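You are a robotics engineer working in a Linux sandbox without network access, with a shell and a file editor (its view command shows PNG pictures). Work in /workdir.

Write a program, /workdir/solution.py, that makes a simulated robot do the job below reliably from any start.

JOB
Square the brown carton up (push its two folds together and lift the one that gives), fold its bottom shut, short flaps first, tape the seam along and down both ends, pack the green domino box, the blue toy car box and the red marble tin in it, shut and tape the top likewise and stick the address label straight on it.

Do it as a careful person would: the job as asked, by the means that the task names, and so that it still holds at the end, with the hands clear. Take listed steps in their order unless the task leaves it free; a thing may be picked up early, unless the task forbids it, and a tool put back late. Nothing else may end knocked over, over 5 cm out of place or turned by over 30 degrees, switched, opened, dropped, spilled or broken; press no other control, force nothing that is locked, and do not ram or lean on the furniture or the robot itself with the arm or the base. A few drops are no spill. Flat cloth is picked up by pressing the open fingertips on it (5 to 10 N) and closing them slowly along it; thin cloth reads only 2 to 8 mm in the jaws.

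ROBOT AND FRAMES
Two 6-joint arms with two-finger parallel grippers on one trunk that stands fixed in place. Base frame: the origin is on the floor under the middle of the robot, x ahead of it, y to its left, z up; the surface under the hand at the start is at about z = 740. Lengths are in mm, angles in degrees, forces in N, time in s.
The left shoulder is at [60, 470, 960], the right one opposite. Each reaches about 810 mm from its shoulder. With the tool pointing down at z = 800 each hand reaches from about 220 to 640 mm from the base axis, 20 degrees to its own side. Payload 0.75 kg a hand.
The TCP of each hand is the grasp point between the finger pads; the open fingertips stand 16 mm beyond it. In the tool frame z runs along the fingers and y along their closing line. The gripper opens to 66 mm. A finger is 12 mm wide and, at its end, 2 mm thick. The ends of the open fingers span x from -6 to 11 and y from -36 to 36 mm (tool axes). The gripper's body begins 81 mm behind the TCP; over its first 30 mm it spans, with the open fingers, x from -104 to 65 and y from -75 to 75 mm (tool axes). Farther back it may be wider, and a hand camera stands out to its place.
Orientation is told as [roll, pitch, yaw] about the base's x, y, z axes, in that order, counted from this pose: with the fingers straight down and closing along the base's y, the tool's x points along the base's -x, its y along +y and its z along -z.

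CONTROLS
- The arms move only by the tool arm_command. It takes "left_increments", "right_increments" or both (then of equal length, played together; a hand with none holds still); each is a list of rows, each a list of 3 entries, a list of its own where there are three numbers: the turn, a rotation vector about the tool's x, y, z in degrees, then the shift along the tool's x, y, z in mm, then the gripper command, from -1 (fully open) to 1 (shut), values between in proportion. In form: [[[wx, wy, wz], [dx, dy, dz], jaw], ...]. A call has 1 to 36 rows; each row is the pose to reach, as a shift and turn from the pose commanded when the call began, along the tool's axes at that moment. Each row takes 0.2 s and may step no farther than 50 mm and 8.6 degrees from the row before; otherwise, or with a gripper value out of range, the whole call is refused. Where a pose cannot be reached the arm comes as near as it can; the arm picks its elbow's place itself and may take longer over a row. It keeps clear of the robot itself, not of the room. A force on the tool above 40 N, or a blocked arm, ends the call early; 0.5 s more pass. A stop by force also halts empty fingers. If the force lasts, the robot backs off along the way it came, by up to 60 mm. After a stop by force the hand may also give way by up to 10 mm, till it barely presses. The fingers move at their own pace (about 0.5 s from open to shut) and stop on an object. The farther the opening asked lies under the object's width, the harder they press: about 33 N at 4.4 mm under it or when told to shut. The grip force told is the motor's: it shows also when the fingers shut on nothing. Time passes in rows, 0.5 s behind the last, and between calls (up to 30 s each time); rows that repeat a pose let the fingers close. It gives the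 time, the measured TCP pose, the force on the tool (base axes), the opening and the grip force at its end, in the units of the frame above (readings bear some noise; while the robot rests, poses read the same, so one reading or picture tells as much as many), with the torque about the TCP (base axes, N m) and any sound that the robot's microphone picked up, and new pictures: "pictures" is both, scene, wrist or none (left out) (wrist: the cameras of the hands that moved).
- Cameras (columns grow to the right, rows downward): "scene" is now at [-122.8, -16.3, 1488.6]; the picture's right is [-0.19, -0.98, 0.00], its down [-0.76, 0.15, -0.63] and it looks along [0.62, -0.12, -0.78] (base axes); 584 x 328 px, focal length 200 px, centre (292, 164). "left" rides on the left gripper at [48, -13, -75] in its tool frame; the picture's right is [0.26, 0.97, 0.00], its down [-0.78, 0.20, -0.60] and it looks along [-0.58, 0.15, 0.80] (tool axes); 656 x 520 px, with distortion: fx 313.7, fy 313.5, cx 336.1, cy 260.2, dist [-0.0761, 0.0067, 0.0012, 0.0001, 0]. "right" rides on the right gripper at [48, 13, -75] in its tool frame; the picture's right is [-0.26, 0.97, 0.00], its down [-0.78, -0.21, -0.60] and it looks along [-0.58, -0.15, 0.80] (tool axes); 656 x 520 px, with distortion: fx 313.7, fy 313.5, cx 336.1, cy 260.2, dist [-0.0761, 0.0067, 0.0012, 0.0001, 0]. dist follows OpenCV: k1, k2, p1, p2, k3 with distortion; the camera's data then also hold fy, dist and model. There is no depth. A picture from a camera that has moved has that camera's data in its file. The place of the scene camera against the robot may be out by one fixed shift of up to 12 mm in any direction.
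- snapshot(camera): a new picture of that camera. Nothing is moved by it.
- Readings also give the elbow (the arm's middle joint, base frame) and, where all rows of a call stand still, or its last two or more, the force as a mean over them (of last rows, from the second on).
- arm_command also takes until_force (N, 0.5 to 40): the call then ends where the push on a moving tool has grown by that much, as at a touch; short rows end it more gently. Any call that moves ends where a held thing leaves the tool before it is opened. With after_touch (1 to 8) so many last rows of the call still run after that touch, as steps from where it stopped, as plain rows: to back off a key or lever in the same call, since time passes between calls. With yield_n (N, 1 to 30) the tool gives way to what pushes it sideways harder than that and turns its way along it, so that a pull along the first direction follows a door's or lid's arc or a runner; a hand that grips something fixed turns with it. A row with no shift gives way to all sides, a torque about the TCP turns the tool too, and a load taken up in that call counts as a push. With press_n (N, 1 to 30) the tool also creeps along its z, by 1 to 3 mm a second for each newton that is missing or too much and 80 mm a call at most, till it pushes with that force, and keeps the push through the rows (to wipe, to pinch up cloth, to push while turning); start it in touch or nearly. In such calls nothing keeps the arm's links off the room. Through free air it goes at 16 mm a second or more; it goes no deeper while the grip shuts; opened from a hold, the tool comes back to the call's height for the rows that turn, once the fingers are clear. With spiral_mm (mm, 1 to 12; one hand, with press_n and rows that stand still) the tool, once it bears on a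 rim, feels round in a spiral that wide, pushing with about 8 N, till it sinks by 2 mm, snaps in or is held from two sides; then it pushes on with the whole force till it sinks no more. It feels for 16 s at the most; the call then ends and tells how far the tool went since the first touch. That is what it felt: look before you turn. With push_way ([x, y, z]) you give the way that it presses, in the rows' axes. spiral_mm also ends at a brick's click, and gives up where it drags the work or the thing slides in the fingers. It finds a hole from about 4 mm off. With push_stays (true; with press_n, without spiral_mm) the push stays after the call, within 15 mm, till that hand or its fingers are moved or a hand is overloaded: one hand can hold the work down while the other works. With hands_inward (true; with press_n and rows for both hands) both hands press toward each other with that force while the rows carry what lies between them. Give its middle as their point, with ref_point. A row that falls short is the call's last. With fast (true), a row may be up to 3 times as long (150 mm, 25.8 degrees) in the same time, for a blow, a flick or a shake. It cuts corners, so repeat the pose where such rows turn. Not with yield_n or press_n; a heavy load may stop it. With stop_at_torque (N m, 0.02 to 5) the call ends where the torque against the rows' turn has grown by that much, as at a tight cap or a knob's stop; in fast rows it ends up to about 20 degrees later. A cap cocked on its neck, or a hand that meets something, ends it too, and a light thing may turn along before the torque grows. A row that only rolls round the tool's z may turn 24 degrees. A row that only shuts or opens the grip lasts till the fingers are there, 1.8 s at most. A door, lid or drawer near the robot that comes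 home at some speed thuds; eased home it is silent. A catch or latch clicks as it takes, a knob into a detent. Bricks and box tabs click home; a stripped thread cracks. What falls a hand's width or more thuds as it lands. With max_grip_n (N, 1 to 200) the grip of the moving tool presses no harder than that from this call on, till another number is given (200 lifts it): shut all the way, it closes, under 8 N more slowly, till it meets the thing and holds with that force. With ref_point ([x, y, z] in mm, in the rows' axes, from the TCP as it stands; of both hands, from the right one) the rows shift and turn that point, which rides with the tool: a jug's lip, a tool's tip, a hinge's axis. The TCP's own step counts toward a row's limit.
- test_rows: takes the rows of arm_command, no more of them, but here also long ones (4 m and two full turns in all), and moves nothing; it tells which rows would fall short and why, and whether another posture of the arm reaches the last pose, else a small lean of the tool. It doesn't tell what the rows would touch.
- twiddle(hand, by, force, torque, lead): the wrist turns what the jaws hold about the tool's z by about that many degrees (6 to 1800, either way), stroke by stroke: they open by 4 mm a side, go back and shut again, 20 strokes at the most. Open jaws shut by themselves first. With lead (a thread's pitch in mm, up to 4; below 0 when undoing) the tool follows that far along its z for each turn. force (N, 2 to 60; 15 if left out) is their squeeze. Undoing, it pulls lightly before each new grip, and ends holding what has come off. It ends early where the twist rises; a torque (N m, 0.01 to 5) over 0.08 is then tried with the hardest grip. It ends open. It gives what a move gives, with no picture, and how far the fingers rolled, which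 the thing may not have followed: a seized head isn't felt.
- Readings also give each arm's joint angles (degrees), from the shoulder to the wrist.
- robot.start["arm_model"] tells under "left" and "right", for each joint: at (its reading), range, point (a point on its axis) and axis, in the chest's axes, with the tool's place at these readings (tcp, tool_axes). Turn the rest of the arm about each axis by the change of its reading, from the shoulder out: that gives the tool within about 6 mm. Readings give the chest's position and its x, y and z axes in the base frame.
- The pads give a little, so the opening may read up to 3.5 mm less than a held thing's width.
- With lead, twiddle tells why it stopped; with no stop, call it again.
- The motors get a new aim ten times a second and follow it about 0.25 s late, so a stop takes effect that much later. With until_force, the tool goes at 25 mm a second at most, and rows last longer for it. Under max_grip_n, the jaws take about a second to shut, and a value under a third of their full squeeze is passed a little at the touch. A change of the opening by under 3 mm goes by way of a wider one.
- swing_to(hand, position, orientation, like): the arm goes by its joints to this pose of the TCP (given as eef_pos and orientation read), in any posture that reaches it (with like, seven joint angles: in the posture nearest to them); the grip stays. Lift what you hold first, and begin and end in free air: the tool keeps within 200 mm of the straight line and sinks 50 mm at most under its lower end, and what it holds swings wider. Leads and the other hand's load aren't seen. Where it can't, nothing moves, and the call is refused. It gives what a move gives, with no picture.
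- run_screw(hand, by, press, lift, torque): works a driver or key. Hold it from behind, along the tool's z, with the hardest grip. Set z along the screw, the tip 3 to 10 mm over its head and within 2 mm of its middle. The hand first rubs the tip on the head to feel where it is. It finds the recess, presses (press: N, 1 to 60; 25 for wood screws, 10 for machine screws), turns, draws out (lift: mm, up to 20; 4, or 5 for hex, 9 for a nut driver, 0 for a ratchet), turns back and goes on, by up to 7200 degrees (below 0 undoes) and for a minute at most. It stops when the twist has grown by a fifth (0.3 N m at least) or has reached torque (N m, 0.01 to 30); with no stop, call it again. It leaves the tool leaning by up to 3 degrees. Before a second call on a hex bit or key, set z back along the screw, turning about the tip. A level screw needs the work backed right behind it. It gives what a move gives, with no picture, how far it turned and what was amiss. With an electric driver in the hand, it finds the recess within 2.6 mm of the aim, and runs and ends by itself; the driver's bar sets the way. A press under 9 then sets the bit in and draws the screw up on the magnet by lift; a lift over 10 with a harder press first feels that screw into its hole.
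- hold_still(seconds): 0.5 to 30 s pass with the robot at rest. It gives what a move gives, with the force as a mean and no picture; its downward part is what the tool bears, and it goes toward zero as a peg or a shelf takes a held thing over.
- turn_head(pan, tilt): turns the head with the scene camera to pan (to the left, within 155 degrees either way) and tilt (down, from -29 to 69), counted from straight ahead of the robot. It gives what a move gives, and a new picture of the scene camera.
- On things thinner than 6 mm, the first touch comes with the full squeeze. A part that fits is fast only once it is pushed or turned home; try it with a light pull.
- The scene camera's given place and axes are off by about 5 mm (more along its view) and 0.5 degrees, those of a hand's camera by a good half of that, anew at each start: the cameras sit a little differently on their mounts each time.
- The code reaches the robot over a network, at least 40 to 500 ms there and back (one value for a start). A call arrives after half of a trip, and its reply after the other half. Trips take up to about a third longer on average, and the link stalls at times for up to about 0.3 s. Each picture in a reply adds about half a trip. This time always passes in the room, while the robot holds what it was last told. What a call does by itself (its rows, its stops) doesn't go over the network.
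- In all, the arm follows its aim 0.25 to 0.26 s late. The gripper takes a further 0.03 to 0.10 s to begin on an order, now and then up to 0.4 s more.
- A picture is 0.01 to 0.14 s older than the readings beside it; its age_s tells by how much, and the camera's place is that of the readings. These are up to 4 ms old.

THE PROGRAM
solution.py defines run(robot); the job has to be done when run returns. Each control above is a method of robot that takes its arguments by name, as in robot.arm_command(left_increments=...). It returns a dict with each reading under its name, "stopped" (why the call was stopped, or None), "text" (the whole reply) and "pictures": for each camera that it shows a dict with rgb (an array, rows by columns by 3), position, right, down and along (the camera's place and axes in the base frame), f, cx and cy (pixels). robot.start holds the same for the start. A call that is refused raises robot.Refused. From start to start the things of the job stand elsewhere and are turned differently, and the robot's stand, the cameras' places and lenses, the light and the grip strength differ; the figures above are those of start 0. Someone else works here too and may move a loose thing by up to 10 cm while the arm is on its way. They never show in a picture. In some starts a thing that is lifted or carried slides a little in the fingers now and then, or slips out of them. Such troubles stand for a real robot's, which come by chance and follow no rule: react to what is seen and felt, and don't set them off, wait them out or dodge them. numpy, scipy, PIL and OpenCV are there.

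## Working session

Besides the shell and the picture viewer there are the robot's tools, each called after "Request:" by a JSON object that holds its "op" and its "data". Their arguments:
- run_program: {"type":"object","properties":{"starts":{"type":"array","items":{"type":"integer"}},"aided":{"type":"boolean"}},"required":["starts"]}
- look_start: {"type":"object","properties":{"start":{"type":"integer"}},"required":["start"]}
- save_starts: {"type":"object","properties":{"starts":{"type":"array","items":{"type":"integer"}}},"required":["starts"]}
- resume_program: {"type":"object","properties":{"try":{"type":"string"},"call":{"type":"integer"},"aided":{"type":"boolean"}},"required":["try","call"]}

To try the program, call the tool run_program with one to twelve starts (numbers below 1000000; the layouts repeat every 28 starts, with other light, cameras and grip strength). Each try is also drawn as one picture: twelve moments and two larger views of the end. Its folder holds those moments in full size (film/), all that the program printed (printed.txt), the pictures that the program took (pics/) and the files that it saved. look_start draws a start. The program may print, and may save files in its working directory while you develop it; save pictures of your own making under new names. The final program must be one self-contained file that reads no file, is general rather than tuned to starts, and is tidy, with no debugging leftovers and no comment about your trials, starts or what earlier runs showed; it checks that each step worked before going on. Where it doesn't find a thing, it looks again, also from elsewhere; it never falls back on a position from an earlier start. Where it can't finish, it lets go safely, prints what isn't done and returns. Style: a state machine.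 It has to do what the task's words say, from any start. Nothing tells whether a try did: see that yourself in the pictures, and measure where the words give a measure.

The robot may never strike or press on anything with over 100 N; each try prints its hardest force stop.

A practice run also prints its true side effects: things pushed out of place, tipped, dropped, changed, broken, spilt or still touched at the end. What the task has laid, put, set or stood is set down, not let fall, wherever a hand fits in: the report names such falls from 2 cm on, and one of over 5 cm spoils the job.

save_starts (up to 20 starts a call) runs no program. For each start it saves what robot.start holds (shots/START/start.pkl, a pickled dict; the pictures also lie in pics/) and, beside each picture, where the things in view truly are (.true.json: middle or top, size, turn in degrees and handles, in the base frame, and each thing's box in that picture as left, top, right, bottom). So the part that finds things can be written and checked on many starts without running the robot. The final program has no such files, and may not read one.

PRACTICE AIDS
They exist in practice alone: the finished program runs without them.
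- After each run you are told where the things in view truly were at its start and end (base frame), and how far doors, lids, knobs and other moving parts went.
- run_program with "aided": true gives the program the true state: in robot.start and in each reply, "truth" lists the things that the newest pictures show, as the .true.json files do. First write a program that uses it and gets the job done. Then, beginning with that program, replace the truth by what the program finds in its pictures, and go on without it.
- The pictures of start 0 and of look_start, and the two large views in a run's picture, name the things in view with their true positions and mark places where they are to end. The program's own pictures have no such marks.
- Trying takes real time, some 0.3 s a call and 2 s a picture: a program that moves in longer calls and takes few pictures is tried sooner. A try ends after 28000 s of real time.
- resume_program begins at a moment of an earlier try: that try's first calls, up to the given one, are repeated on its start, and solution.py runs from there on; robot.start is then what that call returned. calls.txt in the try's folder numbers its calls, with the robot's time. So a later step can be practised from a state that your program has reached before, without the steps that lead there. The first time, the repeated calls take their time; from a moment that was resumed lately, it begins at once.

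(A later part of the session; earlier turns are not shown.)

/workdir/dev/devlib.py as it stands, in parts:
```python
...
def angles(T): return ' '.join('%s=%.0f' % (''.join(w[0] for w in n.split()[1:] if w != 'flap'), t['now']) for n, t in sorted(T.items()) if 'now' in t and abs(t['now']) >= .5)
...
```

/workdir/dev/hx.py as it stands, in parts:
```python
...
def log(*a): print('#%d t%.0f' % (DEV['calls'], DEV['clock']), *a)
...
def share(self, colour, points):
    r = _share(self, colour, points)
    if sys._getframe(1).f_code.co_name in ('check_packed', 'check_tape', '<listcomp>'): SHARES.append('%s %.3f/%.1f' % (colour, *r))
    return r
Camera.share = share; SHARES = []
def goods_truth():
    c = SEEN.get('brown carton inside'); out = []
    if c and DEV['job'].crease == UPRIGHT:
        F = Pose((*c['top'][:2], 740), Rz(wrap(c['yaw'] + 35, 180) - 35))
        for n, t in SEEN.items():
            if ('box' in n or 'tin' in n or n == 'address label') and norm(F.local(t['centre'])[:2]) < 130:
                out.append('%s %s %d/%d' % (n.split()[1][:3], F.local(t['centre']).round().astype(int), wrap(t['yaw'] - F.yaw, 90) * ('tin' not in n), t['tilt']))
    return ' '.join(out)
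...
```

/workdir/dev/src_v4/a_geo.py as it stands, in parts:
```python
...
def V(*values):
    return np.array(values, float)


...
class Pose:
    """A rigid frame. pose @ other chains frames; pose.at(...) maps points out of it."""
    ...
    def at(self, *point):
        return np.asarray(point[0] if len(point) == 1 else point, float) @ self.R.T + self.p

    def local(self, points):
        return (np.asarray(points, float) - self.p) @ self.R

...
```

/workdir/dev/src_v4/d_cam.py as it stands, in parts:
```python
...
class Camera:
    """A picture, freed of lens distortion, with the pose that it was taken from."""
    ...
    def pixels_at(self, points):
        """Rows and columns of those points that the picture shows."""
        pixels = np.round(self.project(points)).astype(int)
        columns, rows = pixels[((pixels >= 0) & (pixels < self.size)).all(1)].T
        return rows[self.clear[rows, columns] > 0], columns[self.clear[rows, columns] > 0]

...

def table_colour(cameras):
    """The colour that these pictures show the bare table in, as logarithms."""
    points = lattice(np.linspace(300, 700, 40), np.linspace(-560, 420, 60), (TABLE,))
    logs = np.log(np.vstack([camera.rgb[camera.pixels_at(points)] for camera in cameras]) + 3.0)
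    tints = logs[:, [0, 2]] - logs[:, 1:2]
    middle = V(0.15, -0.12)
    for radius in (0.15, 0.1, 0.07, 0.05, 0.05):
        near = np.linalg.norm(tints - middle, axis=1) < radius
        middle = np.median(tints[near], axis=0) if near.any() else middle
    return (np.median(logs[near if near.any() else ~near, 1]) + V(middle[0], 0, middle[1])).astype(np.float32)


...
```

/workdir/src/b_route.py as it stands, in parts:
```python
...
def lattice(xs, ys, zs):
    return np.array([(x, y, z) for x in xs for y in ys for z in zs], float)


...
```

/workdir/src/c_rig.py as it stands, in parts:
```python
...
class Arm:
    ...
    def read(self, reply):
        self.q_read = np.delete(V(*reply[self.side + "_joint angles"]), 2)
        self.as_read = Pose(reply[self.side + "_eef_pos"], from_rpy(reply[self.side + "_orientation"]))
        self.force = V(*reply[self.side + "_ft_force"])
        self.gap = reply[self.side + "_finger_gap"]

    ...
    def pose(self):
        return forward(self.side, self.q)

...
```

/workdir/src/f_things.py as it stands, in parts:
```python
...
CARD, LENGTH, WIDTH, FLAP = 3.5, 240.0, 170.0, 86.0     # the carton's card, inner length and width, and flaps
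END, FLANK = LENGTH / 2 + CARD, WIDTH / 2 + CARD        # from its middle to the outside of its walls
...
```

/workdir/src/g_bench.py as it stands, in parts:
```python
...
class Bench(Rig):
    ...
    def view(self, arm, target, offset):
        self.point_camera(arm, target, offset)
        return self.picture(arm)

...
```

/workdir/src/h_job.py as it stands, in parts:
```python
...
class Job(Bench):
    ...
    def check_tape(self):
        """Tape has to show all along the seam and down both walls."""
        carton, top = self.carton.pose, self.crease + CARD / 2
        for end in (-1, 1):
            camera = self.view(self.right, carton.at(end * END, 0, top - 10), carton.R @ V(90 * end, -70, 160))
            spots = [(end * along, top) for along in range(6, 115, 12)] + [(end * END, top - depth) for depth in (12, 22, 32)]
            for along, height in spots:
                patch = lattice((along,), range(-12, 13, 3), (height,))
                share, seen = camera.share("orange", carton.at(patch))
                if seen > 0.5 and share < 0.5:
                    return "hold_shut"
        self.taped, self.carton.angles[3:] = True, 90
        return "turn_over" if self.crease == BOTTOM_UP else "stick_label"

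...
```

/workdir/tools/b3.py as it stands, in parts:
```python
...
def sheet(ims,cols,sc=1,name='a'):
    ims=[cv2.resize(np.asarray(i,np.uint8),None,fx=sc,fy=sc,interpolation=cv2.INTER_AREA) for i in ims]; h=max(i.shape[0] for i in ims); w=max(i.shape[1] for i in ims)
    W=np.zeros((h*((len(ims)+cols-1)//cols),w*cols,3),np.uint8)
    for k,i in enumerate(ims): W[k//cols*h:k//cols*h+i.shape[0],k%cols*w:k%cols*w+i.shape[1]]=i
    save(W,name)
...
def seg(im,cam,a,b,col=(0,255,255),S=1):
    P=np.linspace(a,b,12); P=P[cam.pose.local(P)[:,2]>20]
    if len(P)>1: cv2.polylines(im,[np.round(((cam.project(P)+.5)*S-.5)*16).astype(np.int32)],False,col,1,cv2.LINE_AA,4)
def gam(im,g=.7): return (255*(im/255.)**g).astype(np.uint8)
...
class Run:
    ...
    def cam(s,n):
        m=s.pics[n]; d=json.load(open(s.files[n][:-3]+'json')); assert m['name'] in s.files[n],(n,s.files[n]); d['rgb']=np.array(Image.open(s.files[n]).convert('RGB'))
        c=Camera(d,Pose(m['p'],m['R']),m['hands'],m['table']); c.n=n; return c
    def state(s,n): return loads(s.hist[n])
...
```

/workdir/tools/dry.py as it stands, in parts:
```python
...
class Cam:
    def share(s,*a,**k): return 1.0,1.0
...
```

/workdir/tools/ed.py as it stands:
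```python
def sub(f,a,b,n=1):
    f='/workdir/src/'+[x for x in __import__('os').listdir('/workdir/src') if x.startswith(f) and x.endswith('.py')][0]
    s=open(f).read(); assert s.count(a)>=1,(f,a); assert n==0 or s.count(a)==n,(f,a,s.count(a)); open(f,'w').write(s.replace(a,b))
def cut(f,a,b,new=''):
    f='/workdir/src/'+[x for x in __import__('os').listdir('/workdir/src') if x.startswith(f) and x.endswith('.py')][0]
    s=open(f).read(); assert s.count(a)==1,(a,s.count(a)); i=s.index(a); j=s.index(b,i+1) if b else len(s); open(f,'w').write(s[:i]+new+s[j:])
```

```bash
cd /workdir && cat tools/b3.py | head -90; grep -l "check_tape" runs/*/printed.txt | tr '\n' ' '
```

```text
import warnings; warnings.simplefilter('ignore')
import glob, json, os, sys, time
exec(compile(''.join(open(f).read() for f in sorted(glob.glob('/workdir/src/[a-y]_*.py')))+open('/workdir/dev/hx.py').read().replace('\nfit = ','\n#').replace('def fit(thing','def fit_logged(thing'),'all','exec'))
from PIL import Image
def save(im,name='a'): Image.fromarray(np.clip(im,0,255).astype(np.uint8)).save(f'/workdir/view/{name}.png')
def start(s): return pickle.load(open(f'/workdir/shots/{s}/start.pkl','rb'))
def outline(im,mask,col=(0,255,255)):
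    cv2.drawContours(im,cv2.findContours(mask.astype(np.uint8),cv2.RETR_LIST,cv2.CHAIN_APPROX_NONE)[0],-1,col,1); return im
def sheet(ims,cols,sc=1,name='a'):
    ims=[cv2.resize(np.asarray(i,np.uint8),None,fx=sc,fy=sc,interpolation=cv2.INTER_AREA) for i in ims]; h=max(i.shape[0] for i in ims); w=max(i.shape[1] for i in ims)
    W=np.zeros((h*((len(ims)+cols-1)//cols),w*cols,3),np.uint8)
    for k,i in enumerate(ims): W[k//cols*h:k//cols*h+i.shape[0],k%cols*w:k%cols*w+i.shape[1]]=i
    save(W,name)
def classes(c):
    C=c.colours; im=np.zeros(c.rgb.shape)+70*C['lit'][...,None]
    for k,col in (('brown',(200,160,90)),('orange',(255,110,0)),('red',(255,0,60)),('green',(0,220,0)),('blue',(0,80,255)),('yellow',(255,255,0)),('white',(255,255,255))): im+=(V(*col)-im)*C[k][...,None]
    return (im*(.3+.7*c.clear[...,None])).astype(np.uint8)
def seg(im,cam,a,b,col=(0,255,255),S=1):
    P=np.linspace(a,b,12); P=P[cam.pose.local(P)[:,2]>20]
    if len(P)>1: cv2.polylines(im,[np.round(((cam.project(P)+.5)*S-.5)*16).astype(np.int32)],False,col,1,cv2.LINE_AA,4)
def gam(im,g=.7): return (255*(im/255.)**g).astype(np.uint8)
def rundir(r): return '/workdir/runs/'+r.replace('/','_start') if '/' in r else glob.glob('/workdir/runs/%s*'%r)[0]
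class Run:
    def __init__(s,r):
        s.d=rundir(r); s.__dict__.update(pickle.load(open(s.d+'/dev.pk','rb'))); s.T={t['n']:t for t in s.trace}; s.use()
        s.files=dict(zip(sorted(s.pics),sorted(f for f in glob.glob(s.d+'/pics/*.png') if '/000_' not in f)))
    def use(s): BASE.update({k:Pose(*v) for k,v in s.base.items()})
    def cam(s,n):
        m=s.pics[n]; d=json.load(open(s.files[n][:-3]+'json')); assert m['name'] in s.files[n],(n,s.files[n]); d['rgb']=np.array(Image.open(s.files[n]).convert('RGB'))
        c=Camera(d,Pose(m['p'],m['R']),m['hands'],m['table']); c.n=n; return c
    def state(s,n): return loads(s.hist[n])
def show(R,a,b,frame=None,sides=('left','right'),pt=(0,0,16)):
    """tips (read | goal) in the carton's frame as believed at call a"""
    F=frame or Pose(*R.T[a]['things']['carton'][:2])
    for n in range(a,b+1):
        t=R.T[n]; out='%d %3.0f %-22s'%(n,t['t'],t['where'][t['where'].index(':')+1:][:22])
        for s in sides:
            A=t['arms'][s]; f=lambda v:' '.join('%4.0f'%x for x in v)
            p=F.local(forward(s,A['q']).at(*pt)); out+=' |%s d%s F%s g%2.0f'%(f(p),f(p-F.local(forward(s,A['goal']).at(*pt))),f(F.R.T@A['force']),A['gap'])
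        print(out)
def tru(R,n,F=None):
    SEEN.clear(); SEEN.update({t['name']:t for t in R.T[n]['truth'] or []}); return carton_truth()
def showt(R,a,b,frame=None,sides=('left','right'),pt=(0,0,16)):
    F=frame or Pose(*R.T[a]['things']['carton'][:2])
    for n in range(a,b+1):
        t=R.T[n]; out='%d %s'%(n,t['where'][t['where'].index(':')+1:][:11])
        for s in sides:
            A=t['arms'][s]; f=lambda v:' '.join('%.0f'%x for x in np.round(v)+0.)
            p=F.local(forward(s,A['q']).at(*pt)); out+=' |%s d %s F %s'%(f(p),f(p-F.local(forward(s,A['goal']).at(*pt))),f(F.R.T@A['force']))+(' g%.0f'%A['gap'] if .6<A['gap']<64 else '')
        print(out,'|',re.sub(r' rw=\d+| bw=\d+|\.0(?= )| yaw|tilt ','',re.sub(' +',' ',tru(R,n))))
def fitview(R,n,k=0,which='after'):
    f=[f for f in R.fits if f['n']==n][k]; t=loads(f[which]); out=[]
    for p in f['pics']:
        c=R.cam(p); im=outline(gam(c.rgb),c.silhouette(t.parts())); cv2.putText(im,str(p),(5,30),0,1,(255,0,0),2); out.append(im[30:550,250:906] if im.shape[1]>700 else im)
    return out
def showroll(R,a,b):
    S=R.state(a); F=S['job']['carton'].pose; hold=S['job']['right'].hold; top=S['job']['crease']+1.75
    for n in range(a+1,b+1):
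        t=R.T[n]; A=t['arms']['right']; f=lambda v:' '.join('%.0f'%x for x in np.round(v)+0.)
        G=F.inv()@forward('right',A['q'])@hold; p=G.at(ROLLER); g=(F.inv()@forward('right',A['goal'])@hold).at(ROLLER)
        T={x['name']:x for x in t['truth'] or []}; tg=T.get('red tape gun'); c=T.get('brown carton')
        print(n,t['where'][t['where'].index(':')+1:][:9],f(p-V(0,0,top)),'d',f(p-g),'F',f(F.R.T@A['force']),'pitch %.0f'%np.degrees(np.arctan2(-G.R[2,0],G.R[0,0])),'g%.1f'%A['gap'],*(['gun err',f(F.local(tg['centre'])-G.at(0,0,29))] if tg else []),*(['c',f(F.local(c['centre'])),c['yaw']] if c else []),*t['extra'])
def gun_axes(t):
    """true axes of the gun from its centre, handle, yaw and tilt"""
    from scipy.optimize import least_squares
    def f(v,R0):
        R=turn(v)@R0; return np.r_[(R@V(-93,-19,0)-(V(*t['handles'][0])-t['centre']))/3, wrap(heading(R[:,0])-t['yaw'])*np.hypot(*R[:2,0]), np.degrees(np.arccos(R[2,2]))-t['tilt']]
    return lambda R0: turn(least_squares(f,np.zeros(3),args=(R0,)).x)@R0
def showgun(R,a,b):
    S=R.state(a); F=S['job']['carton'].pose; hold=S['job']['right'].hold
    for n in range(a+1,b+1):
        t=R.T[n]; A=t['arms']['right']; T={x['name']:x for x in t['truth'] or []}; tg=T.get('red tape gun')
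        if not tg: continue
        G=forward('right',A['q'])@hold; Gg=forward('right',A['goal'])@hold; Rt=gun_axes(tg)(G.R)
        ax=lambda M:'%5.1f %5.1f'%(wrap(heading(M[:,2])+90,180),np.degrees(np.arcsin(M[2,2])))
        w=[wrap(heading(x['axis'])+90,180) for k,x in T.items() if 'left' in k and 'flap' in k]
        print(n,t['where'][t['where'].index(':')+1:][:9],'roller normal/tilt: goal',ax(Gg.R),'read',ax(G.R),'true',ax(Rt),'in hand',turn_of(G.R.T@Rt).round(1),'wall',np.round(w[:1],1),*t['extra'])
def true_carton(R,n):
    """true frame of the standing carton (x near to far) at call n"""
    T={x['name']:x for x in R.T[n]['truth'] or []}; c=T.get('brown carton')
    if not c: return None
    b=R.T[n]['things']['carton']; by=Pose(*b[:2]).yaw; yaw=by+wrap(c['yaw']-by,180); F=Pose(V(*c['centre'][:2],740),Rz(yaw))
    return F.shifted(0,86.75,0)
def inhand(R):
    """true pose of the gun against the nominal hold, at each call while it is held"""
    out=[]; hold=None
    for n,t in R.T.items():
        A=t['arms']['right']; T={x['name']:x for x in t['truth'] or []}; tg=T.get('red tape gun')
        if A['held']!='tape gun': hold=None; continue
        P=forward('right',A['q'])
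runs/063_start7/printed.txt runs/064_start7/printed.txt runs/066_start14/printed.txt runs/067_start7/printed.txt runs/077_start25/printed.txt runs/079_start25/printed.txt 
```

```bash
cd /workdir && cat > tools/ct.py <<'E'
exec(open('/workdir/tools/b3.py').read())
ims=[]
for r in sys.argv[1:]:
    R=Run(r); ns=[n for n,m in R.pics.items() if m['where'].startswith('check_tape')]
    for k,n in enumerate(ns):
        end=(-1,1)[k%2]; cam=R.cam(n); P=Pose(*R.T[n]['things']['carton'][:2])
        S=R.state(max(h for h in R.hist if h<n)); top=S['job']['crease']+CARD/2
        spots=[(end*a,top) for a in range(6,115,12)]+[(end*END,top-d) for d in (12,22,32)]
        out=[]; im=gam(cam.rgb)
        for a,h in spots:
            pts=P.at(lattice((a,),range(-12,13,3),(h,))); s,v=cam.share('orange',pts); out.append('%.1f'%s+('' if v>.5 else '?'))
            seg(im,cam,pts[0],pts[-1])
        print(r,n,end,' '.join(out)); ims.append(im)
sheet(ims,4,.5)
E
python3 tools/ct.py 063/7 066/14 067/7 077/25 079/25
```

```text
063/7 341 -1 0.3 0.2 0.1 0.2 0.3 0.3 0.3 0.3 0.3 0.1 0.0 0.0 0.0
063/7 343 1 0.0 0.0 0.0 0.0 0.0 0.0 0.0 0.0 0.0 0.0 0.0 0.0 0.0
063/7 344 -1 0.0 0.0 0.0 0.0 0.0 0.0 0.0 0.0 0.0 0.0 0.0 0.0 0.0
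063/7 346 1 0.2 0.1 0.0 0.0 0.0 0.0 0.0 0.0 0.0 0.0 0.0 0.0 0.0
063/7 348 -1 0.0? 0.0? 0.0? 0.0? 0.0? 0.0? 0.0? 0.0? 0.0? 0.0? 0.0? 0.0? 0.0?
063/7 357 1 0.3 0.3 0.2 0.3 0.3 0.3 0.2 0.2 0.0 0.0 0.0 0.0 0.0
063/7 359 -1 0.0 0.0 0.0 0.0 0.0 0.0 0.0 0.0 0.0 0.0 0.0 0.0 0.0
063/7 360 1 0.0 0.0 0.0 0.0 0.0 0.0 0.0 0.0 0.0 0.0 0.0 0.0 0.0
063/7 362 -1 0.2 0.2 0.1 0.1 0.0 0.0 0.1 0.3 0.2 0.1 0.0 0.0 0.0
063/7 364 1 0.0? 0.2 0.0 0.1 0.0 0.1 0.3 0.2 0.1 0.0 0.0 0.0 0.0
063/7 373 -1 0.3 0.2 0.2 0.2 0.4 0.3 0.3 0.3 0.3 0.1 0.0 0.0 0.0
063/7 375 1 0.0 0.0 0.0 0.0 0.0 0.0 0.0 0.0 0.0 0.0 0.0 0.0 0.0
063/7 376 -1 0.0 0.0 0.0 0.0 0.0 0.0 0.0 0.0 0.0 0.0 0.0 0.0 0.0
063/7 378 1 0.3 0.2 0.0 0.0 0.0 0.0 0.0 0.0 0.0 0.0 0.0 0.0 0.0
063/7 380 -1 0.0? 0.0? 0.0? 0.0? 0.0? 0.0? 0.0? 0.0? 0.0? 0.0? 0.0? 0.0? 0.0?
063/7 389 1 0.3 0.4 0.3 0.4 0.3 0.4 0.2 0.2 0.0 0.0 0.0 0.0 0.0
063/7 391 -1 0.0 0.0 0.0 0.0 0.0 0.0 0.0 0.0 0.0 0.0 0.0 0.0 0.0
063/7 392 1 0.0 0.0 0.0 0.0 0.0 0.0 0.0 0.0 0.0 0.0 0.0 0.0 0.0
063/7 394 -1 0.3 0.2 0.1 0.1 0.0 0.0 0.1 0.2 0.1 0.1 0.0 0.0 0.0
063/7 396 1 0.1 0.2 0.0 0.1 0.0 0.1 0.3 0.3 0.2 0.0 0.1 0.1 0.1
066/14 210 -1 1.0 1.0 1.0 1.0 1.0 0.9 1.0 0.9 0.9 0.0 0.0 0.5 1.0
066/14 212 1 1.0 1.0 1.0 1.0 1.0 1.0 1.0 1.0 1.0 1.0 0.1 0.1 0.0
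066/14 213 -1 0.8 0.9 0.9 0.8 0.9 0.9 0.9 0.9 0.9 0.0 0.0 0.4 0.9
066/14 215 1 1.0 1.0 1.0 1.0 1.0 1.0 1.0 1.0 1.0 1.0 1.0 1.0 1.0
066/14 217 -1 1.0 1.0 1.0 1.0 1.0 1.0 1.0 1.0 0.6 0.0 1.0 1.0 1.0
067/7 248 -1 1.0 1.0 1.0 1.0 1.0 1.0 1.0 1.0 1.0 1.0 1.0 1.0 1.0
067/7 250 1 1.0 1.0 1.0 1.0 1.0 1.0 1.0 1.0 1.0 1.0 1.0 1.0 1.0
077/25 225 -1 1.0 1.0 1.0 1.0 1.0 1.0 1.0 1.0 1.0 1.0 0.0 0.0 0.0
077/25 227 1 0.6 0.6 0.7 0.7 0.7 0.7 0.7 0.7 0.7 0.8 1.0 1.0 1.0
079/25 243 -1 1.0 1.0 1.0 1.0 1.0 1.0 1.0 0.0 0.0 0.0 1.0 1.0 0.0
079/25 245 1 1.0 1.0 1.0 1.0 1.0 1.0 1.0 1.0 1.0 1.0 1.0 1.0 1.0
079/25 345 -1 1.0 1.0 1.0 1.0 1.0 1.0 1.0 1.0 1.0 1.0 1.0 0.8 0.0
079/25 347 1 1.0 1.0 1.0 1.0 1.0 1.0 1.0 1.0 1.0 1.0 1.0 1.0 1.0
```

View /workdir/view/a.png

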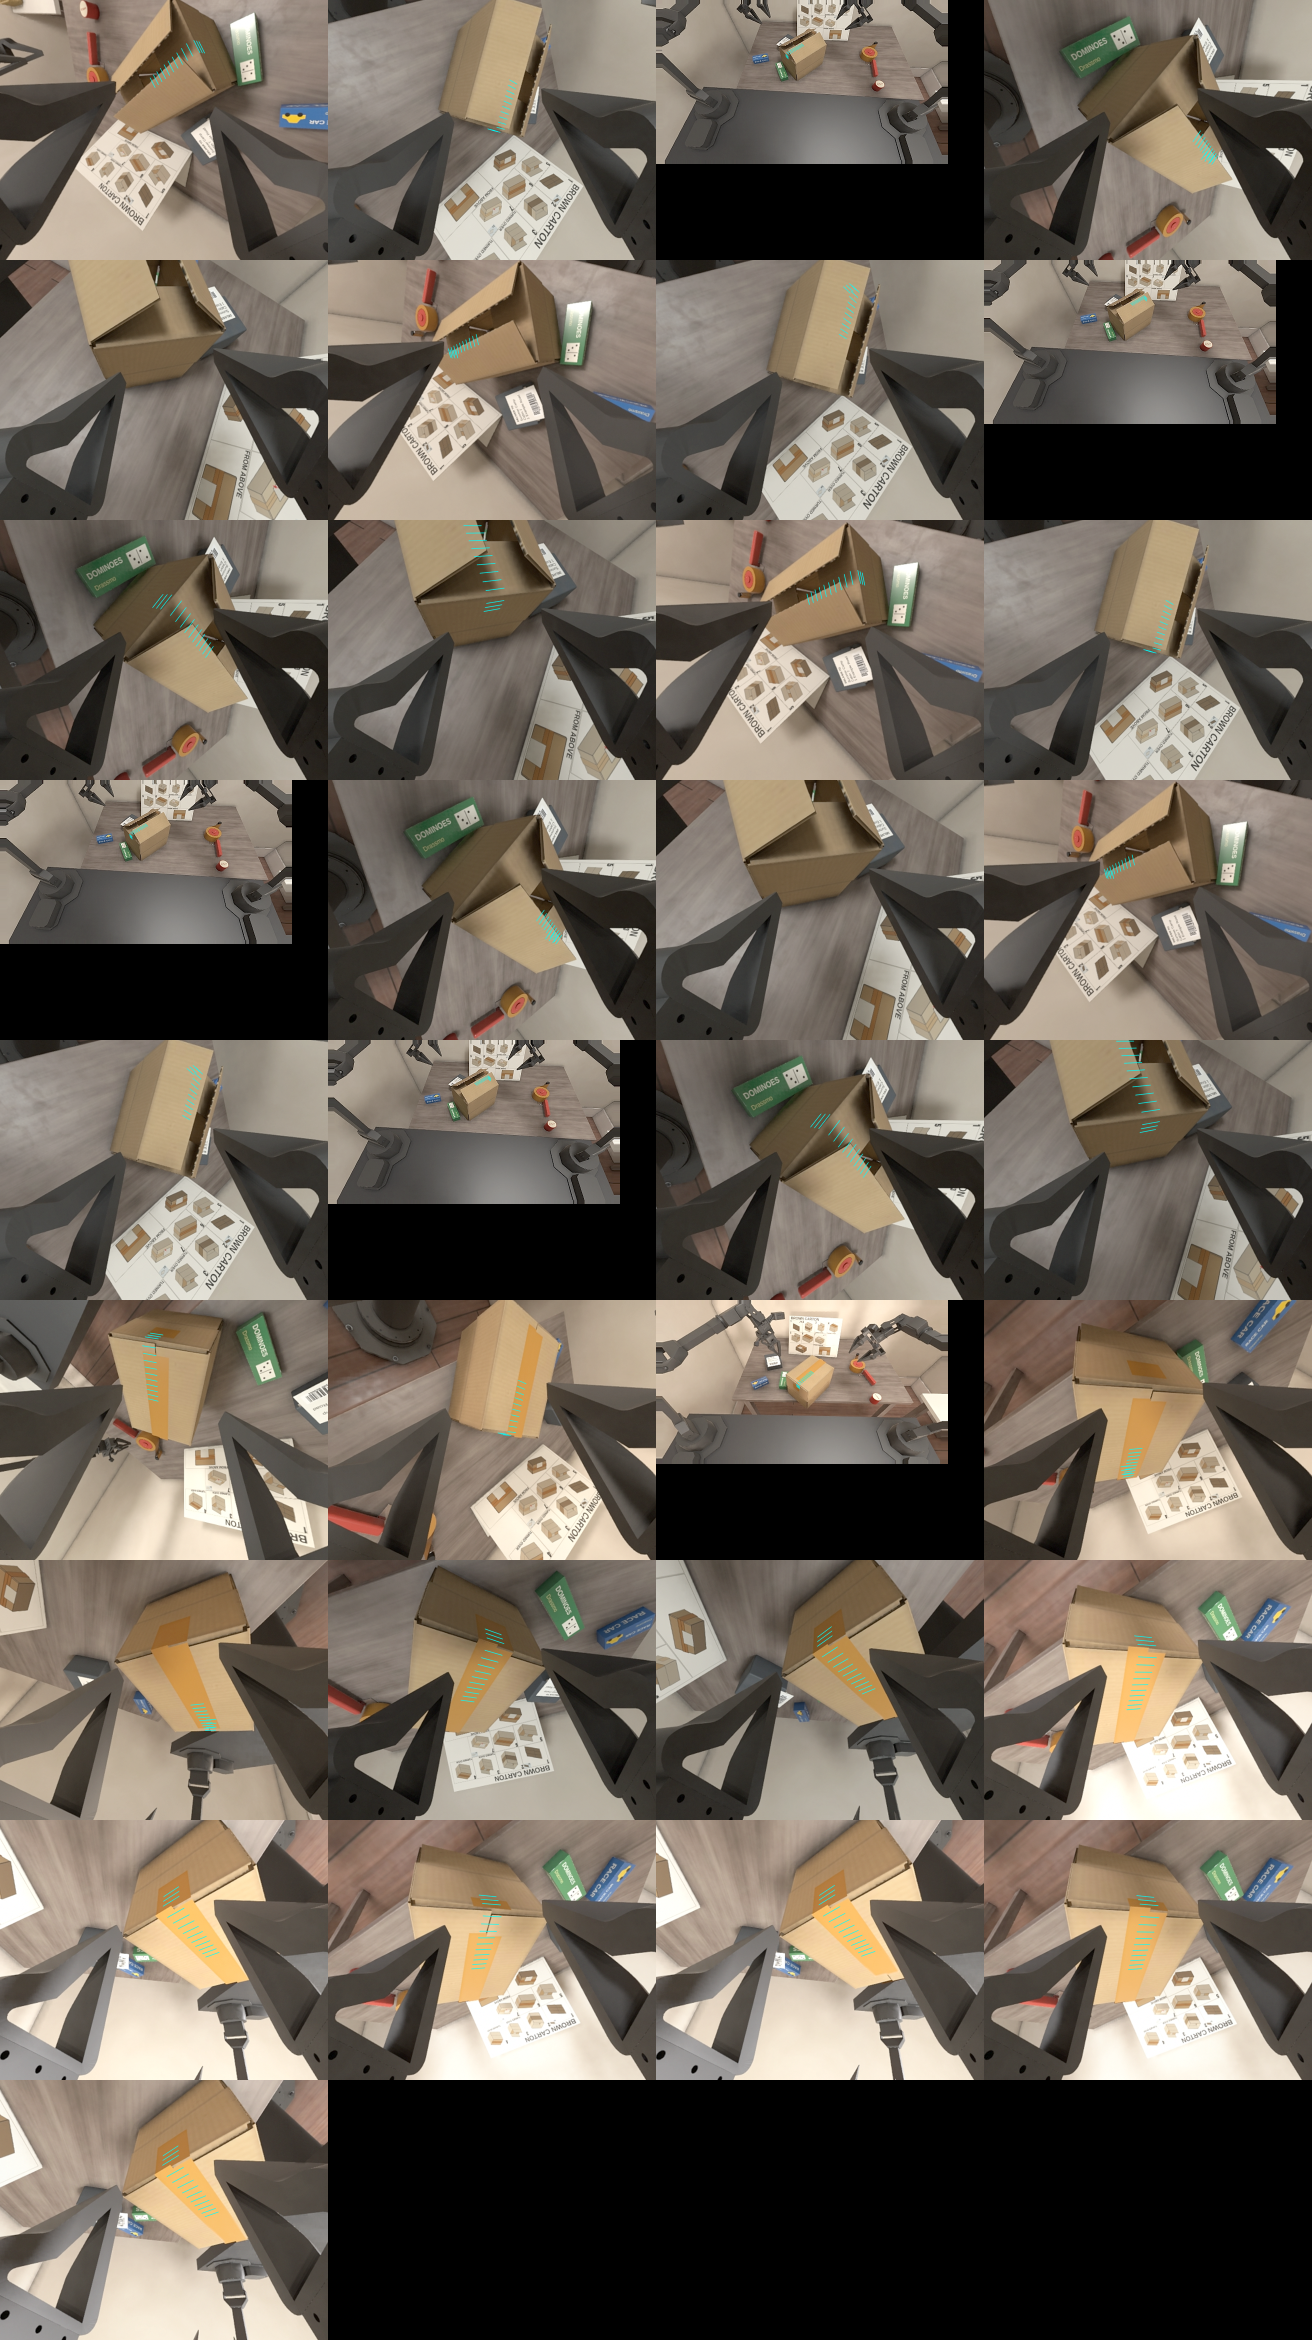

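```bash
cd /workdir && cat > tools/ct.py <<'E'
exec(open('/workdir/tools/b3.py').read())
ims=[]
def tint(cam,pts):
    px=cam.rgb[cam.pixels_at(pts)]+3.0
    return np.median(np.log(px[:,1]/px[:,2])),np.median(np.log(px[:,0]/px[:,2]))
for r in sys.argv[1:]:
    R=Run(r); ns=[n for n,m in R.pics.items() if m['where'].startswith('check_tape')]
    for k,n in enumerate(ns):
        cam=R.cam(n); P=Pose(*R.T[n]['things']['carton'][:2]); end=np.sign(P.local(cam.pose.p)[0])
        S=R.state(max(h for h in R.hist if h<n)); top=S['job']['crease']+CARD/2
        spots=[(end*a,top) for a in range(6,115,12)]+[(end*END,top-d) for d in (12,22,32)]
        out=[]; im=gam(cam.rgb)
        for a,h in spots:
            pts=P.at(lattice((a,),range(-12,13,3),(h,))); side=P.at(lattice((a,),[y for y in range(-66,67,3) if abs(y)>44],(h,)))
            out.append('%.2f'%(tint(cam,pts)[1]-tint(cam,side)[1]))
        print(r,n,int(end),' '.join(out))
E
python3 tools/ct.py 066/14 067/7 077/25 079/25
```

```text
066/14 210 -1 0.70 0.70 0.69 0.67 0.64 0.61 0.55 0.48 0.40 -0.01 0.02 0.11 0.87
066/14 212 1 0.76 0.74 0.73 0.71 0.72 0.72 0.72 0.72 0.69 0.71 0.40 0.07 -0.53
066/14 213 -1 0.63 0.65 0.64 0.63 0.65 0.65 0.67 0.66 0.67 0.02 -0.04 0.11 0.55
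066/14 215 -1 0.58 0.60 0.61 0.60 0.59 0.60 0.57 0.59 0.59 -0.03 0.04 0.74 0.85
066/14 217 1 0.74 0.73 0.74 0.74 0.76 0.74 0.73 0.74 0.73 0.72 0.69 0.67 0.66
067/7 248 -1 0.65 0.66 0.67 0.69 0.68 0.68 0.69 0.69 0.63 0.67 0.61 0.59 0.57
067/7 250 1 0.70 0.70 0.72 0.71 0.73 0.74 0.74 0.75 0.78 0.72 0.72 0.75 0.74
077/25 225 -1 0.50 0.53 0.54 0.53 0.54 0.54 0.53 0.53 0.51 0.62 0.05 0.08 0.10
077/25 227 1 0.58 0.58 0.61 0.60 0.62 0.58 0.60 0.59 0.58 0.28 0.64 0.64 0.64
079/25 243 -1 0.52 0.54 0.56 0.55 0.55 0.54 0.59 -0.07 -0.07 -0.01 0.85 0.80 0.08
079/25 245 1 0.61 0.60 0.62 0.62 0.64 0.62 0.61 0.64 0.60 0.58 0.65 0.64 0.63
079/25 345 -1 0.52 0.55 0.56 0.55 0.56 0.54 0.54 0.53 0.52 0.62 0.81 0.41 0.09
079/25 347 1 0.58 0.60 0.62 0.62 0.64 0.62 0.61 0.61 0.61 0.60 0.64 0.66 0.63
```

```bash
cd /workdir && python3 - <<'E'
exec(open('tools/ed.py').read())
sub('d_','''

def table_colour(cameras):''','''
    def warmth(self, points):
        """How much more red than blue the picture has at these points; not a number if it hardly shows them."""
        red, _, blue = self.rgb[self.pixels_at(points)].T + 3.0
        return np.median(np.log(red / blue)) if len(red) > len(points) / 3 else np.nan


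def table_colour(cameras):''')
cut('h_','''        """Tape has to show all along''','        self.taped, self.carton.angles[3:] = True, 90','''        """All along the seam and down both walls, the tape's colour has to stand out from the card beside it."""
        carton, top = self.carton.pose, self.crease + CARD / 2
        middle, sides = range(-12, 13, 3), [y for y in range(-66, 67, 3) if abs(y) > 44]
        for end in (-1, 1):
            camera = self.view(self.right, carton.at(end * END, 0, top - 10), carton.R @ V(90 * end, -70, 160))
            for along, depth in [(along, 0) for along in range(0, 109, 12)] + [(END, depth) for depth in (12, 21, 30)]:
                tape, card = (camera.warmth(carton.at(lattice((end * along,), ys, (top - depth,)))) for ys in (middle, sides))
                if tape < card + 0.25:
                    return "hold_shut"
''')
s=open('dev/hx.py').read()
s=s.replace("Camera.share = share; SHARES = []","""Camera.share = share; SHARES = []
_warmth = Camera.warmth
def warmth(self, points):
    r = _warmth(self, points)
    if len(points) > 10: SHARES[-1] = '%.1f' % (SHARES[-1] - r)
    else: SHARES.append(r)
    return r
Camera.warmth = warmth""").replace("('check_packed', 'check_tape', '<listcomp>')","('check_packed',)")
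open('dev/hx.py','w').write(s)
E
cat tools/dry.py | head -80; timeout 500 python3 tools/dry.py 25 7 14 8 2>&1 | tail -60
```

```text
"""kinematic dry run on the saved layouts: dry.py [starts] """
import warnings; warnings.simplefilter('ignore')
import os; os.environ['OMP_NUM_THREADS']=os.environ['OPENBLAS_NUM_THREADS']='1'
import glob, sys, json, pickle, traceback
for _f in ['']: exec(compile(''.join(open(f).read() for f in sorted(glob.glob('/workdir/src/[a-y]_*.py'))), 'all', 'exec'))
np.set_printoptions(precision=0, suppress=True, linewidth=200)
def truth0(s):
    T={}
    for c in ['left','right','scene']:
        for t in json.load(open(f'/workdir/shots/{s}/pics/000_{c}.true.json'))['things']: T[t['name']]=t
    return T
NAMES={'carton':'brown carton','tape gun':'red tape gun','label':'address label','domino box':'green domino box','toy car box':'blue toy car box','marble tin':'red marble tin'}
class Fake:
    Refused = RuntimeError
    def __init__(s, n):
        s.start = pickle.load(open(f'/workdir/shots/{n}/start.pkl','rb')); s.calls=0; s.rows=0; s.pics=0
        s.q = {h: np.delete(V(*s.start[h+'_joint angles']),2) for h in SIDE}; s.gap={h:66. for h in SIDE}
    def reply(s):
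        r = dict(stopped=None, text='heard: rip'); s.calls+=1
        for h in SIDE:
            P = forward(h, s.q[h])
            r.update({h + '_joint angles': np.insert(s.q[h], 2, 0), h + '_eef_pos': P.p, h + '_orientation': to_rpy(P.R), h + '_ft_force': [0, 0, 10], h + '_finger_gap': s.gap[h]})
        return r
    def __getattr__(s, n): return lambda **k: s.reply()
class Cam:
    def share(s,*a,**k): return 1.0,1.0
CACHE={}; EDGES=json.load(open('/workdir/tools/edges.json')); table_edge=lambda c:EDGES[str(CUR['s'])]
STAT={}; CUR={}; EXTRA=json.load(open('/workdir/tools/extra.json'))
def stack():
    f=sys._getframe(2); out=[]
    while f:
        out.append(f); f=f.f_back
        if f and f.f_code.co_name=='work': return out[::-1]
    return []
def note(job, arm, qs):
    st=stack(); name=st[0].f_code.co_name+('' if job.crease==BOTTOM_UP else '^')+(str(len(job.to_pack)) if st[0].f_code.co_name=='pack' else '')
    busy=[f.f_locals.get('thing') for f in st]+([job.label] if 'label' in name else [])+([job.gun] if name.startswith('tape') and any(f.f_code.co_name=='put_back' for f in st) else [])
    travel=any(f.f_code.co_name=='travel' for f in st)
    for q in qs:
        e,w,tool=links(arm.side,q); P=tool.at(np.vstack([hand_points(arm.gap),arm.load])); F=np.linspace(e,w,6)
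        def cl(parts):
            key=b''.join(p.tobytes() for p in parts)
            if key not in CACHE: CACHE[key]=Solids(parts)
            return min(CACHE[key].distance(P).min(),CACHE[key].distance(F).min()-40)
        o=job.other(arm); O=links(o.side,o.q_goal)[2].at(np.vstack([hand_points(o.gap),o.load]))
        vals={'q5':abs(q[4]) if not travel else 99,'slack':slack(q),'stand':cl(FURNITURE[1:2]),'card':cl(job.fences[-1:] or FURNITURE[1:]),'arms':np.linalg.norm(P[:,None]-O,axis=2).min()}
        if P[:,2].min()<850:
          for t in job.standing(job.carton,*busy): vals[t.name]=cl(t.room_taken())
        for k,v in vals.items():
            key=(name,arm.side[0],k)
            if v<STAT.get(key,(1e9,))[0]: STAT[key]=(v,CUR['s'],st[0].f_lineno)
            if v<LIM.get(k,10): CUR.setdefault('bad',{}).setdefault(key,set()).add(CUR['s'])
LIM={'q5':10,'slack':3,'stand':12,'arms':20}
_send=Rig.send; _swing=Rig.swing
def send(self, rows, options):
    for arm,r in rows.items():
        self.robot.q[arm.side]=r[-1].q; g=33*(1-r[-1].jaw)
        t=[f.f_locals.get('thing') for f in stack() if f.f_code.co_name=='pick_up']
        self.robot.gap[arm.side]=max(g,arm.held.width if arm.held else t[0].width if t else 0)
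    n=len(r); self.robot.rows+=n; old={a:a.q_goal for a in rows}
    for i in range(n-1,-1,-3):
        for a in rows: a.q_goal=rows[a][i].q
        for a in rows: note(self,a,[rows[a][i].q])
    return _send(self, rows, options)
def swing(self, arm, q, *a): self.robot.q[arm.side]=q; return _swing(self, arm, q, *a)
def picture(self, arm=None): self.robot.pics+=1; return Cam()
Rig.send=send; Rig.swing=swing; Rig.picture=picture
def fit(thing,*a,**k): thing.pose=thing.pose+0; return Match(1.,1.)
def search(thing,*a,**k):
    if 'level' in k: thing.pose=CUR['job'].carton.pose+105*UP; return Match(1.,1.)
    t=CUR['T'].get(NAMES[thing.name]) or EXTRA.get(str(CUR['s']),{}).get(thing.name) or (dict(centre=[569,-466,0],yaw=10) if thing.name=='tape gun' else dict(centre=[505,-45],yaw=-90))
    thing.pose=Pose(V(*t['centre'][:2],740),Rz(t['yaw'])); return Match(1.,1.)
_ch=Job.check_hold
def check_hold(self,arm,*v):
    if arm.held is self.gun and os.environ.get('DROOP'):
        G=arm.hold; arm.hold=G.turned(float(os.environ['DROOP'])*G.R[:,1],np.zeros(3))
    else: _ch(self,arm,*v)
Job.check_hold=check_hold
Job.calibrate=lambda self:'survey'
def recover(self): raise SystemExit
multiprocessing.pool.RemoteTraceback: 
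"""
Traceback (most recent call last):
  File "/workdir/tools/dry.py", line 89, in one
    try: job.work('calibrate')
         ~~~~~~~~^^^^^^^^^^^^^
  File "all", line 1935, in work
  File "all", line 1795, in check_tape
  File "all", line 1795, in <genexpr>
AttributeError: 'Cam' object has no attribute 'warmth'
"""

The above exception was the direct cause of the following exception:

Traceback (most recent call last):
  File "/workdir/tools/dry.py", line 93, in <module>
    res=mp.Pool(2).map(one,list(map(int,args)) or range(28),1); LINES=''.join(open(f).read() for f in sorted(glob.glob('/workdir/src/[a-y]_*.py'))).split('\n')
AttributeError: 'Cam' object has no attribute 'warmth'
```

```bash
cd /workdir && sed -i 's/    def share(s,\*a,\*\*k): return 1.0,1.0/    def share(s,*a,**k): return 1.0,1.0\n    def warmth(s,p): return 1.0*(len(p)<10)/; s/text=.heard: rip./text="heard: rip, snap"/' tools/dry.py && timeout 550 python3 tools/dry.py 25 7 14 8 2>&1 | tail -60 | cut -c1-200
```

```text
25 calls 318 rows 3372 pics 85 time 1131 cpu 24
14 calls 320 rows 3360 pics 85 time 1130 cpu 27
7 calls 312 rows 3240 pics 85 time 1099 cpu 25
8 calls 316 rows 3294 pics 85 time 1113 cpu 31
square l slack 1@25 1@14 (2) | hands = self.lift_fold(start, 88, 20, 20)
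tape r arms 17@7 17@8 17@14 17@25 (4) | roll(-60, height, 78, -3, -10)
tape l arms 17@7 17@8 17@14 17@25 (4) | roll(-60, height, 78, -3, -10)
pack^3 l label 4@25 (1) | self.pick_up(arm, thing, grasps, 66, 1.5, range(0, 180, 20) 
tape^ r arms 17@7 17@8 17@25 17@14 (4) | roll(-60, height, 78, -3, -10)
tape^ l arms 17@7 17@8 17@25 17@14 (4) | roll(-60, height, 78, -3, -10)
loosen l domino box -11@14 (1) | hands = self.lift_fold(FLAT, 32, (7, 9.5, 5, 13, 7)[self.att
square l domino box 1@14 (1) | hands = self.lift_fold(start, 88, 20, 20)
fetch_gun r marble tin 6@14 (1) | self.pick_up(right, self.gun, [grasp(42), grasp(36)], 44, GU
tape r marble tin 6@14 (1) | self.put_back(right)
loosen l label 2@8 (1) | hands = self.lift_fold(FLAT, 32, (7, 9.5, 5, 13, 7)[self.att
fetch_gun r stand 3@8 (1) | self.pick_up(right, self.gun, [grasp(42), grasp(36)], 44, GU
tape r stand 3@8 (1) | self.put_back(right)
turn_over l label 0@8 (1) | self.carry(hands, [(start, 40), (start + 30 * UP, 34)] + rol
fetch_gun^ r stand 6@8 (1) | self.pick_up(right, self.gun, [grasp(42), grasp(36)], 44, GU
tape^ r stand 6@8 (1) | self.put_back(right)
```

```bash
cd /workdir && tools/mk
```

```text
built 03:01:09
```

Request:
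{"op": "run_program", "data": {"starts": [25,3,14], "aided": true}}

```text
start 25: the program ran to its end; ended at 303 s after 160 calls; force stops 0; side effects: none; picture: runs/080_start25/film.png
truly, at the start (base frame, mm): green domino box middle [492.0, 203.0, 758.0], turned 16.0 degrees; brown carton inside top [460.0, -45.0, 828.0], turned -90.0 degrees; blue toy car box middle [572.0, 318.0, 760.0], turned 139.0 degrees; red marble tin middle [410.0, -420.0, 766.0], turned -90.0 degrees; address label middle [623.0, 190.0, 815.0], turned -90.0 degrees; brown carton back bottom flap middle [411.0, -215.0, 752.0], turned to 0.0 degrees (shut 90.0, open 0.0); brown carton front bottom flap middle [411.0, -45.0, 742.0], turned to 0.0 degrees (shut 90.0, open 0.0); brown carton left bottom flap middle [415.0, -10.0, 749.0], turned to 0.0 degrees (shut 90.0, open 0.0); brown carton back wall middle [505.0, -215.0, 752.0], turned to 178.0 degrees (shut 90.0, open 0.0); brown carton left wall middle [505.0, -10.0, 749.0], turned to 2.0 degrees (shut 90.0, open 0.0); brown carton back top flap middle [599.0, -215.0, 752.0], turned to 0.0 degrees (shut 90.0, open 0.0); brown carton front top flap middle [599.0, -45.0, 742.0], turned to 0.0 degrees (shut 90.0, open 0.0); brown carton left top flap middle [595.0, -10.0, 749.0], turned to 0.0 degrees (shut 90.0, open 0.0)
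truly, at the end (base frame, mm): green domino box middle [492.0, 203.0, 758.0], turned 16.0 degrees; brown carton inside top [446.0, -67.0, 828.0], turned -89.0 degrees; blue toy car box middle [572.0, 318.0, 760.0], turned 139.0 degrees; red marble tin middle [410.0, -420.0, 766.0], turned -90.0 degrees; address label middle [623.0, 190.0, 815.0], turned -90.0 degrees; red tape gun middle [569.0, -466.0, 769.0], turned 10.0 degrees; brown carton right bottom flap middle [405.0, -272.0, 754.0], turned to -0.0 degrees (shut 90.0, open 0.0); brown carton right wall middle [495.0, -270.0, 754.0], turned to 8.0 degrees (shut 90.0, open 0.0); brown carton back bottom flap middle [400.0, -236.0, 769.0], turned to 0.0 degrees (shut 90.0, open 0.0); brown carton back wall middle [494.0, -234.0, 769.0], turned to 172.0 degrees (shut 90.0, open 0.0); brown carton right top flap middle [585.0, -268.0, 754.0], turned to -0.0 degrees (shut 90.0, open 0.0); brown carton back top flap middle [588.0, -232.0, 769.0], turned to 0.0 degrees (shut 90.0, open 0.0); label feeder middle [656.0, 190.0, 777.0], turned -90.0 degrees
truly, parts that move: brown carton back bottom flap turns from 90 (shut) to 0 (open) degrees: 0 at the start, 0 to 0 on the way, 0 at the end; brown carton front bottom flap turns from 90 (shut) to 0 (open) degrees: 0 at the start, 0 to 0.2 on the way, 0.2 at the end; brown carton left bottom flap turns from 90 (shut) to 0 (open) degrees: 0 at the start, 0 to 0 on the way, 0 at the end; brown carton back wall turns from 90 (shut) to 0 (open) degrees: 178 at the start, 145.7 to 178 on the way, 172 at the end; brown carton left wall turns from 90 (shut) to 0 (open) degrees: 2 at the start, 2 to 34.3 on the way, 8 at the end; brown carton back top flap turns from 90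 (shut) to 0 (open) degrees: 0 at the start, 0 to 0 on the way, 0 at the end; brown carton front top flap turns from 90 (shut) to 0 (open) degrees: 0 at the start, 0 to 0.1 on the way, 0.1 at the end; brown carton left top flap turns from 90 (shut) to 0 (open) degrees: 0 at the start, 0 to 0 on the way, 0 at the end

start 3: the program ran to its end; ended at 716 s after 344 calls; force stops 0; side effects: none; picture: runs/080_start3/film.png
truly, at the start (base frame, mm): brown carton middle [428.0, -24.0, 742.0], turned -80.0 degrees; green domino box middle [480.0, 151.0, 758.0], turned -5.0 degrees; brown carton inside top [384.0, -32.0, 828.0], turned -80.0 degrees; blue toy car box middle [446.0, 323.0, 760.0], turned 109.0 degrees; red marble tin middle [402.0, -407.0, 766.0], turned -79.0 degrees; address label middle [624.0, 171.0, 815.0], turned -98.0 degrees; brown carton back bottom flap middle [365.0, -208.0, 752.0], turned to 0.0 degrees (shut 90.0, open 0.0); brown carton left bottom flap middle [333.0, -5.0, 749.0], turned to 0.0 degrees (shut 90.0, open 0.0); brown carton back wall middle [457.0, -192.0, 752.0], turned to 178.0 degrees (shut 90.0, open 0.0); brown carton front bottom flap middle [335.0, -40.0, 742.0], turned to 0.0 degrees (shut 90.0, open 0.0); brown carton left wall middle [422.0, 10.0, 749.0], turned to 2.0 degrees (shut 90.0, open 0.0); brown carton left top flap middle [510.0, 26.0, 749.0], turned to 0.0 degrees (shut 90.0, open 0.0); brown carton back top flap middle [550.0, -175.0, 752.0], turned to 0.0 degrees (shut 90.0, open 0.0); brown carton front top flap middle [520.0, -8.0, 742.0], turned to 0.0 degrees (shut 90.0, open 0.0); label feeder middle [656.0, 167.0, 777.0], turned -98.0 degrees
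truly, at the end (base frame, mm): brown carton middle [356.0, -111.0, 876.0], turned -42.0 degrees; green domino box middle [480.0, 151.0, 758.0], turned -5.0 degrees; blue toy car box middle [446.0, 323.0, 760.0], turned 109.0 degrees; red marble tin middle [402.0, -407.0, 766.0], turned -79.0 degrees; address label middle [624.0, 171.0, 815.0], turned -98.0 degrees; red tape gun middle [625.0, -416.0, 769.0], turned 17.0 degrees; brown carton front bottom flap middle [377.0, -87.0, 957.0], turned to 46.5 degrees (shut 90.0, open 0.0); brown carton right wall middle [506.0, -127.0, 876.0], turned to 89.4 degrees (shut 90.0, open 0.0); brown carton right bottom flap middle [474.0, -99.0, 918.0], turned to 96.9 degrees (shut 90.0, open 0.0)
truly, parts that move: brown carton back bottom flap turns from 90 (shut) to 0 (open) degrees: 0 at the start, 0 to 90.7 on the way, 46.6 at the end; brown carton left bottom flap turns from 90 (shut) to 0 (open) degrees: 0 at the start, 0 to 164.3 on the way, 94.8 at the end; brown carton back wall turns from 90 (shut) to 0 (open) degrees: 178 at the start, 45 to 178 on the way, 90.6 at the end; brown carton front bottom flap turns from 90 (shut) to 0 (open) degrees: 0 at the start, 0 to 90.6 on the way, 46.5 at the end; brown carton left wall turns from 90 (shut) to 0 (open) degrees: 2 at the start, 2 to 135 on the way, 89.4 at the end; brown carton left top flap turns from 90 (shut) to 0 (open) degrees: 0 at the start, 0 to 0 on the way, 0 at the end; brown carton back top flap turns from 90 (shut) to 0 (open) degrees: 0 at the start, -0.8 to 1.9 on the way, 0.9 at the end; brown carton front top flap turns from 90 (shut) to 0 (open) degrees: 0 at the start, -0.7 to 3.7 on the way, 1.6 at the end

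start 14: the program ran to its end; ended at 324 s after 160 calls; force stops 0; side effects: none; picture: runs/080_start14/film.png
truly, at the start (base frame, mm): brown carton middle [490.0, -50.0, 742.0], turned -94.0 degrees; green domino box middle [483.0, 123.0, 758.0], turned -5.0 degrees; brown carton inside top [445.0, -47.0, 828.0], turned -94.0 degrees; blue toy car box middle [452.0, 300.0, 760.0], turned 124.0 degrees; red marble tin middle [332.0, -470.0, 766.0], turned 20.0 degrees; address label middle [622.0, 224.0, 815.0], turned -73.0 degrees; brown carton back bottom flap middle [384.0, -212.0, 752.0], turned to 0.0 degrees (shut 90.0, open 0.0); brown carton front bottom flap middle [396.0, -43.0, 742.0], turned to 0.0 degrees (shut 90.0, open 0.0); brown carton left bottom flap middle [403.0, -8.0, 749.0], turned to 0.0 degrees (shut 90.0, open 0.0); brown carton back wall middle [478.0, -219.0, 752.0], turned to 178.0 degrees (shut 90.0, open 0.0); brown carton left wall middle [492.0, -15.0, 749.0], turned to 2.0 degrees (shut 90.0, open 0.0); brown carton back top flap middle [571.0, -226.0, 752.0], turned to 0.0 degrees (shut 90.0, open 0.0); brown carton front top flap middle [583.0, -57.0, 742.0], turned to 0.0 degrees (shut 90.0, open 0.0); brown carton left top flap middle [582.0, -21.0, 749.0], turned to 0.0 degrees (shut 90.0, open 0.0); label feeder middle [653.0, 234.0, 777.0], turned -73.0 degrees
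truly, at the end (base frame, mm): brown carton middle [476.0, -73.0, 742.0], turned -92.0 degrees; green domino box middle [483.0, 163.0, 758.0], turned 0.0 degrees; brown carton inside top [432.0, -71.0, 828.0], turned -92.0 degrees; blue toy car box middle [452.0, 300.0, 760.0], turned 124.0 degrees; red marble tin middle [332.0, -470.0, 766.0], turned 20.0 degrees; address label middle [622.0, 224.0, 815.0], turned -73.0 degrees; red tape gun middle [592.0, -441.0, 769.0], turned 17.0 degrees; brown carton right wall middle [468.0, -278.0, 753.0], turned to 7.5 degrees (shut 90.0, open 0.0); brown carton right bottom flap middle [378.0, -274.0, 753.0], turned to -0.0 degrees (shut 90.0, open 0.0); brown carton back wall middle [469.0, -241.0, 768.0], turned to 172.5 degrees (shut 90.0, open 0.0); brown carton back bottom flap middle [376.0, -238.0, 768.0], turned to 0.0 degrees (shut 90.0, open 0.0); brown carton right top flap middle [558.0, -281.0, 753.0], turned to -0.0 degrees (shut 90.0, open 0.0); brown carton back top flap middle [563.0, -245.0, 768.0], turned to 0.0 degrees (shut 90.0, open 0.0); label feeder middle [653.0, 234.0, 777.0], turned -73.0 degrees
truly, parts that move: brown carton back bottom flap turns from 90 (shut) to 0 (open) degrees: 0 at the start, 0 to 0 on the way, 0 at the end; brown carton front bottom flap turns from 90 (shut) to 0 (open) degrees: 0 at the start, 0 to 0.2 on the way, 0.2 at the end; brown carton left bottom flap turns from 90 (shut) to 0 (open) degrees: 0 at the start, 0 to 0 on the way, 0 at the end; brown carton back wall turns from 90 (shut) to 0 (open) degrees: 178 at the start, 146.5 to 178 on the way, 172.5 at the end; brown carton left wall turns from 90 (shut) to 0 (open) degrees: 2 at the start, 2 to 33.5 on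 the way, 7.5 at the end; brown carton back top flap turns from 90 (shut) to 0 (open) degrees: 0 at the start, 0 to 0 on the way, 0 at the end; brown carton front top flap turns from 90 (shut) to 0 (open) degrees: 0 at the start, 0 to 0.2 on the way, 0.2 at the end; brown carton left top flap turns from 90 (shut) to 0 (open) degrees: 0 at the start, 0 to 0 on the way, 0 at the end
```

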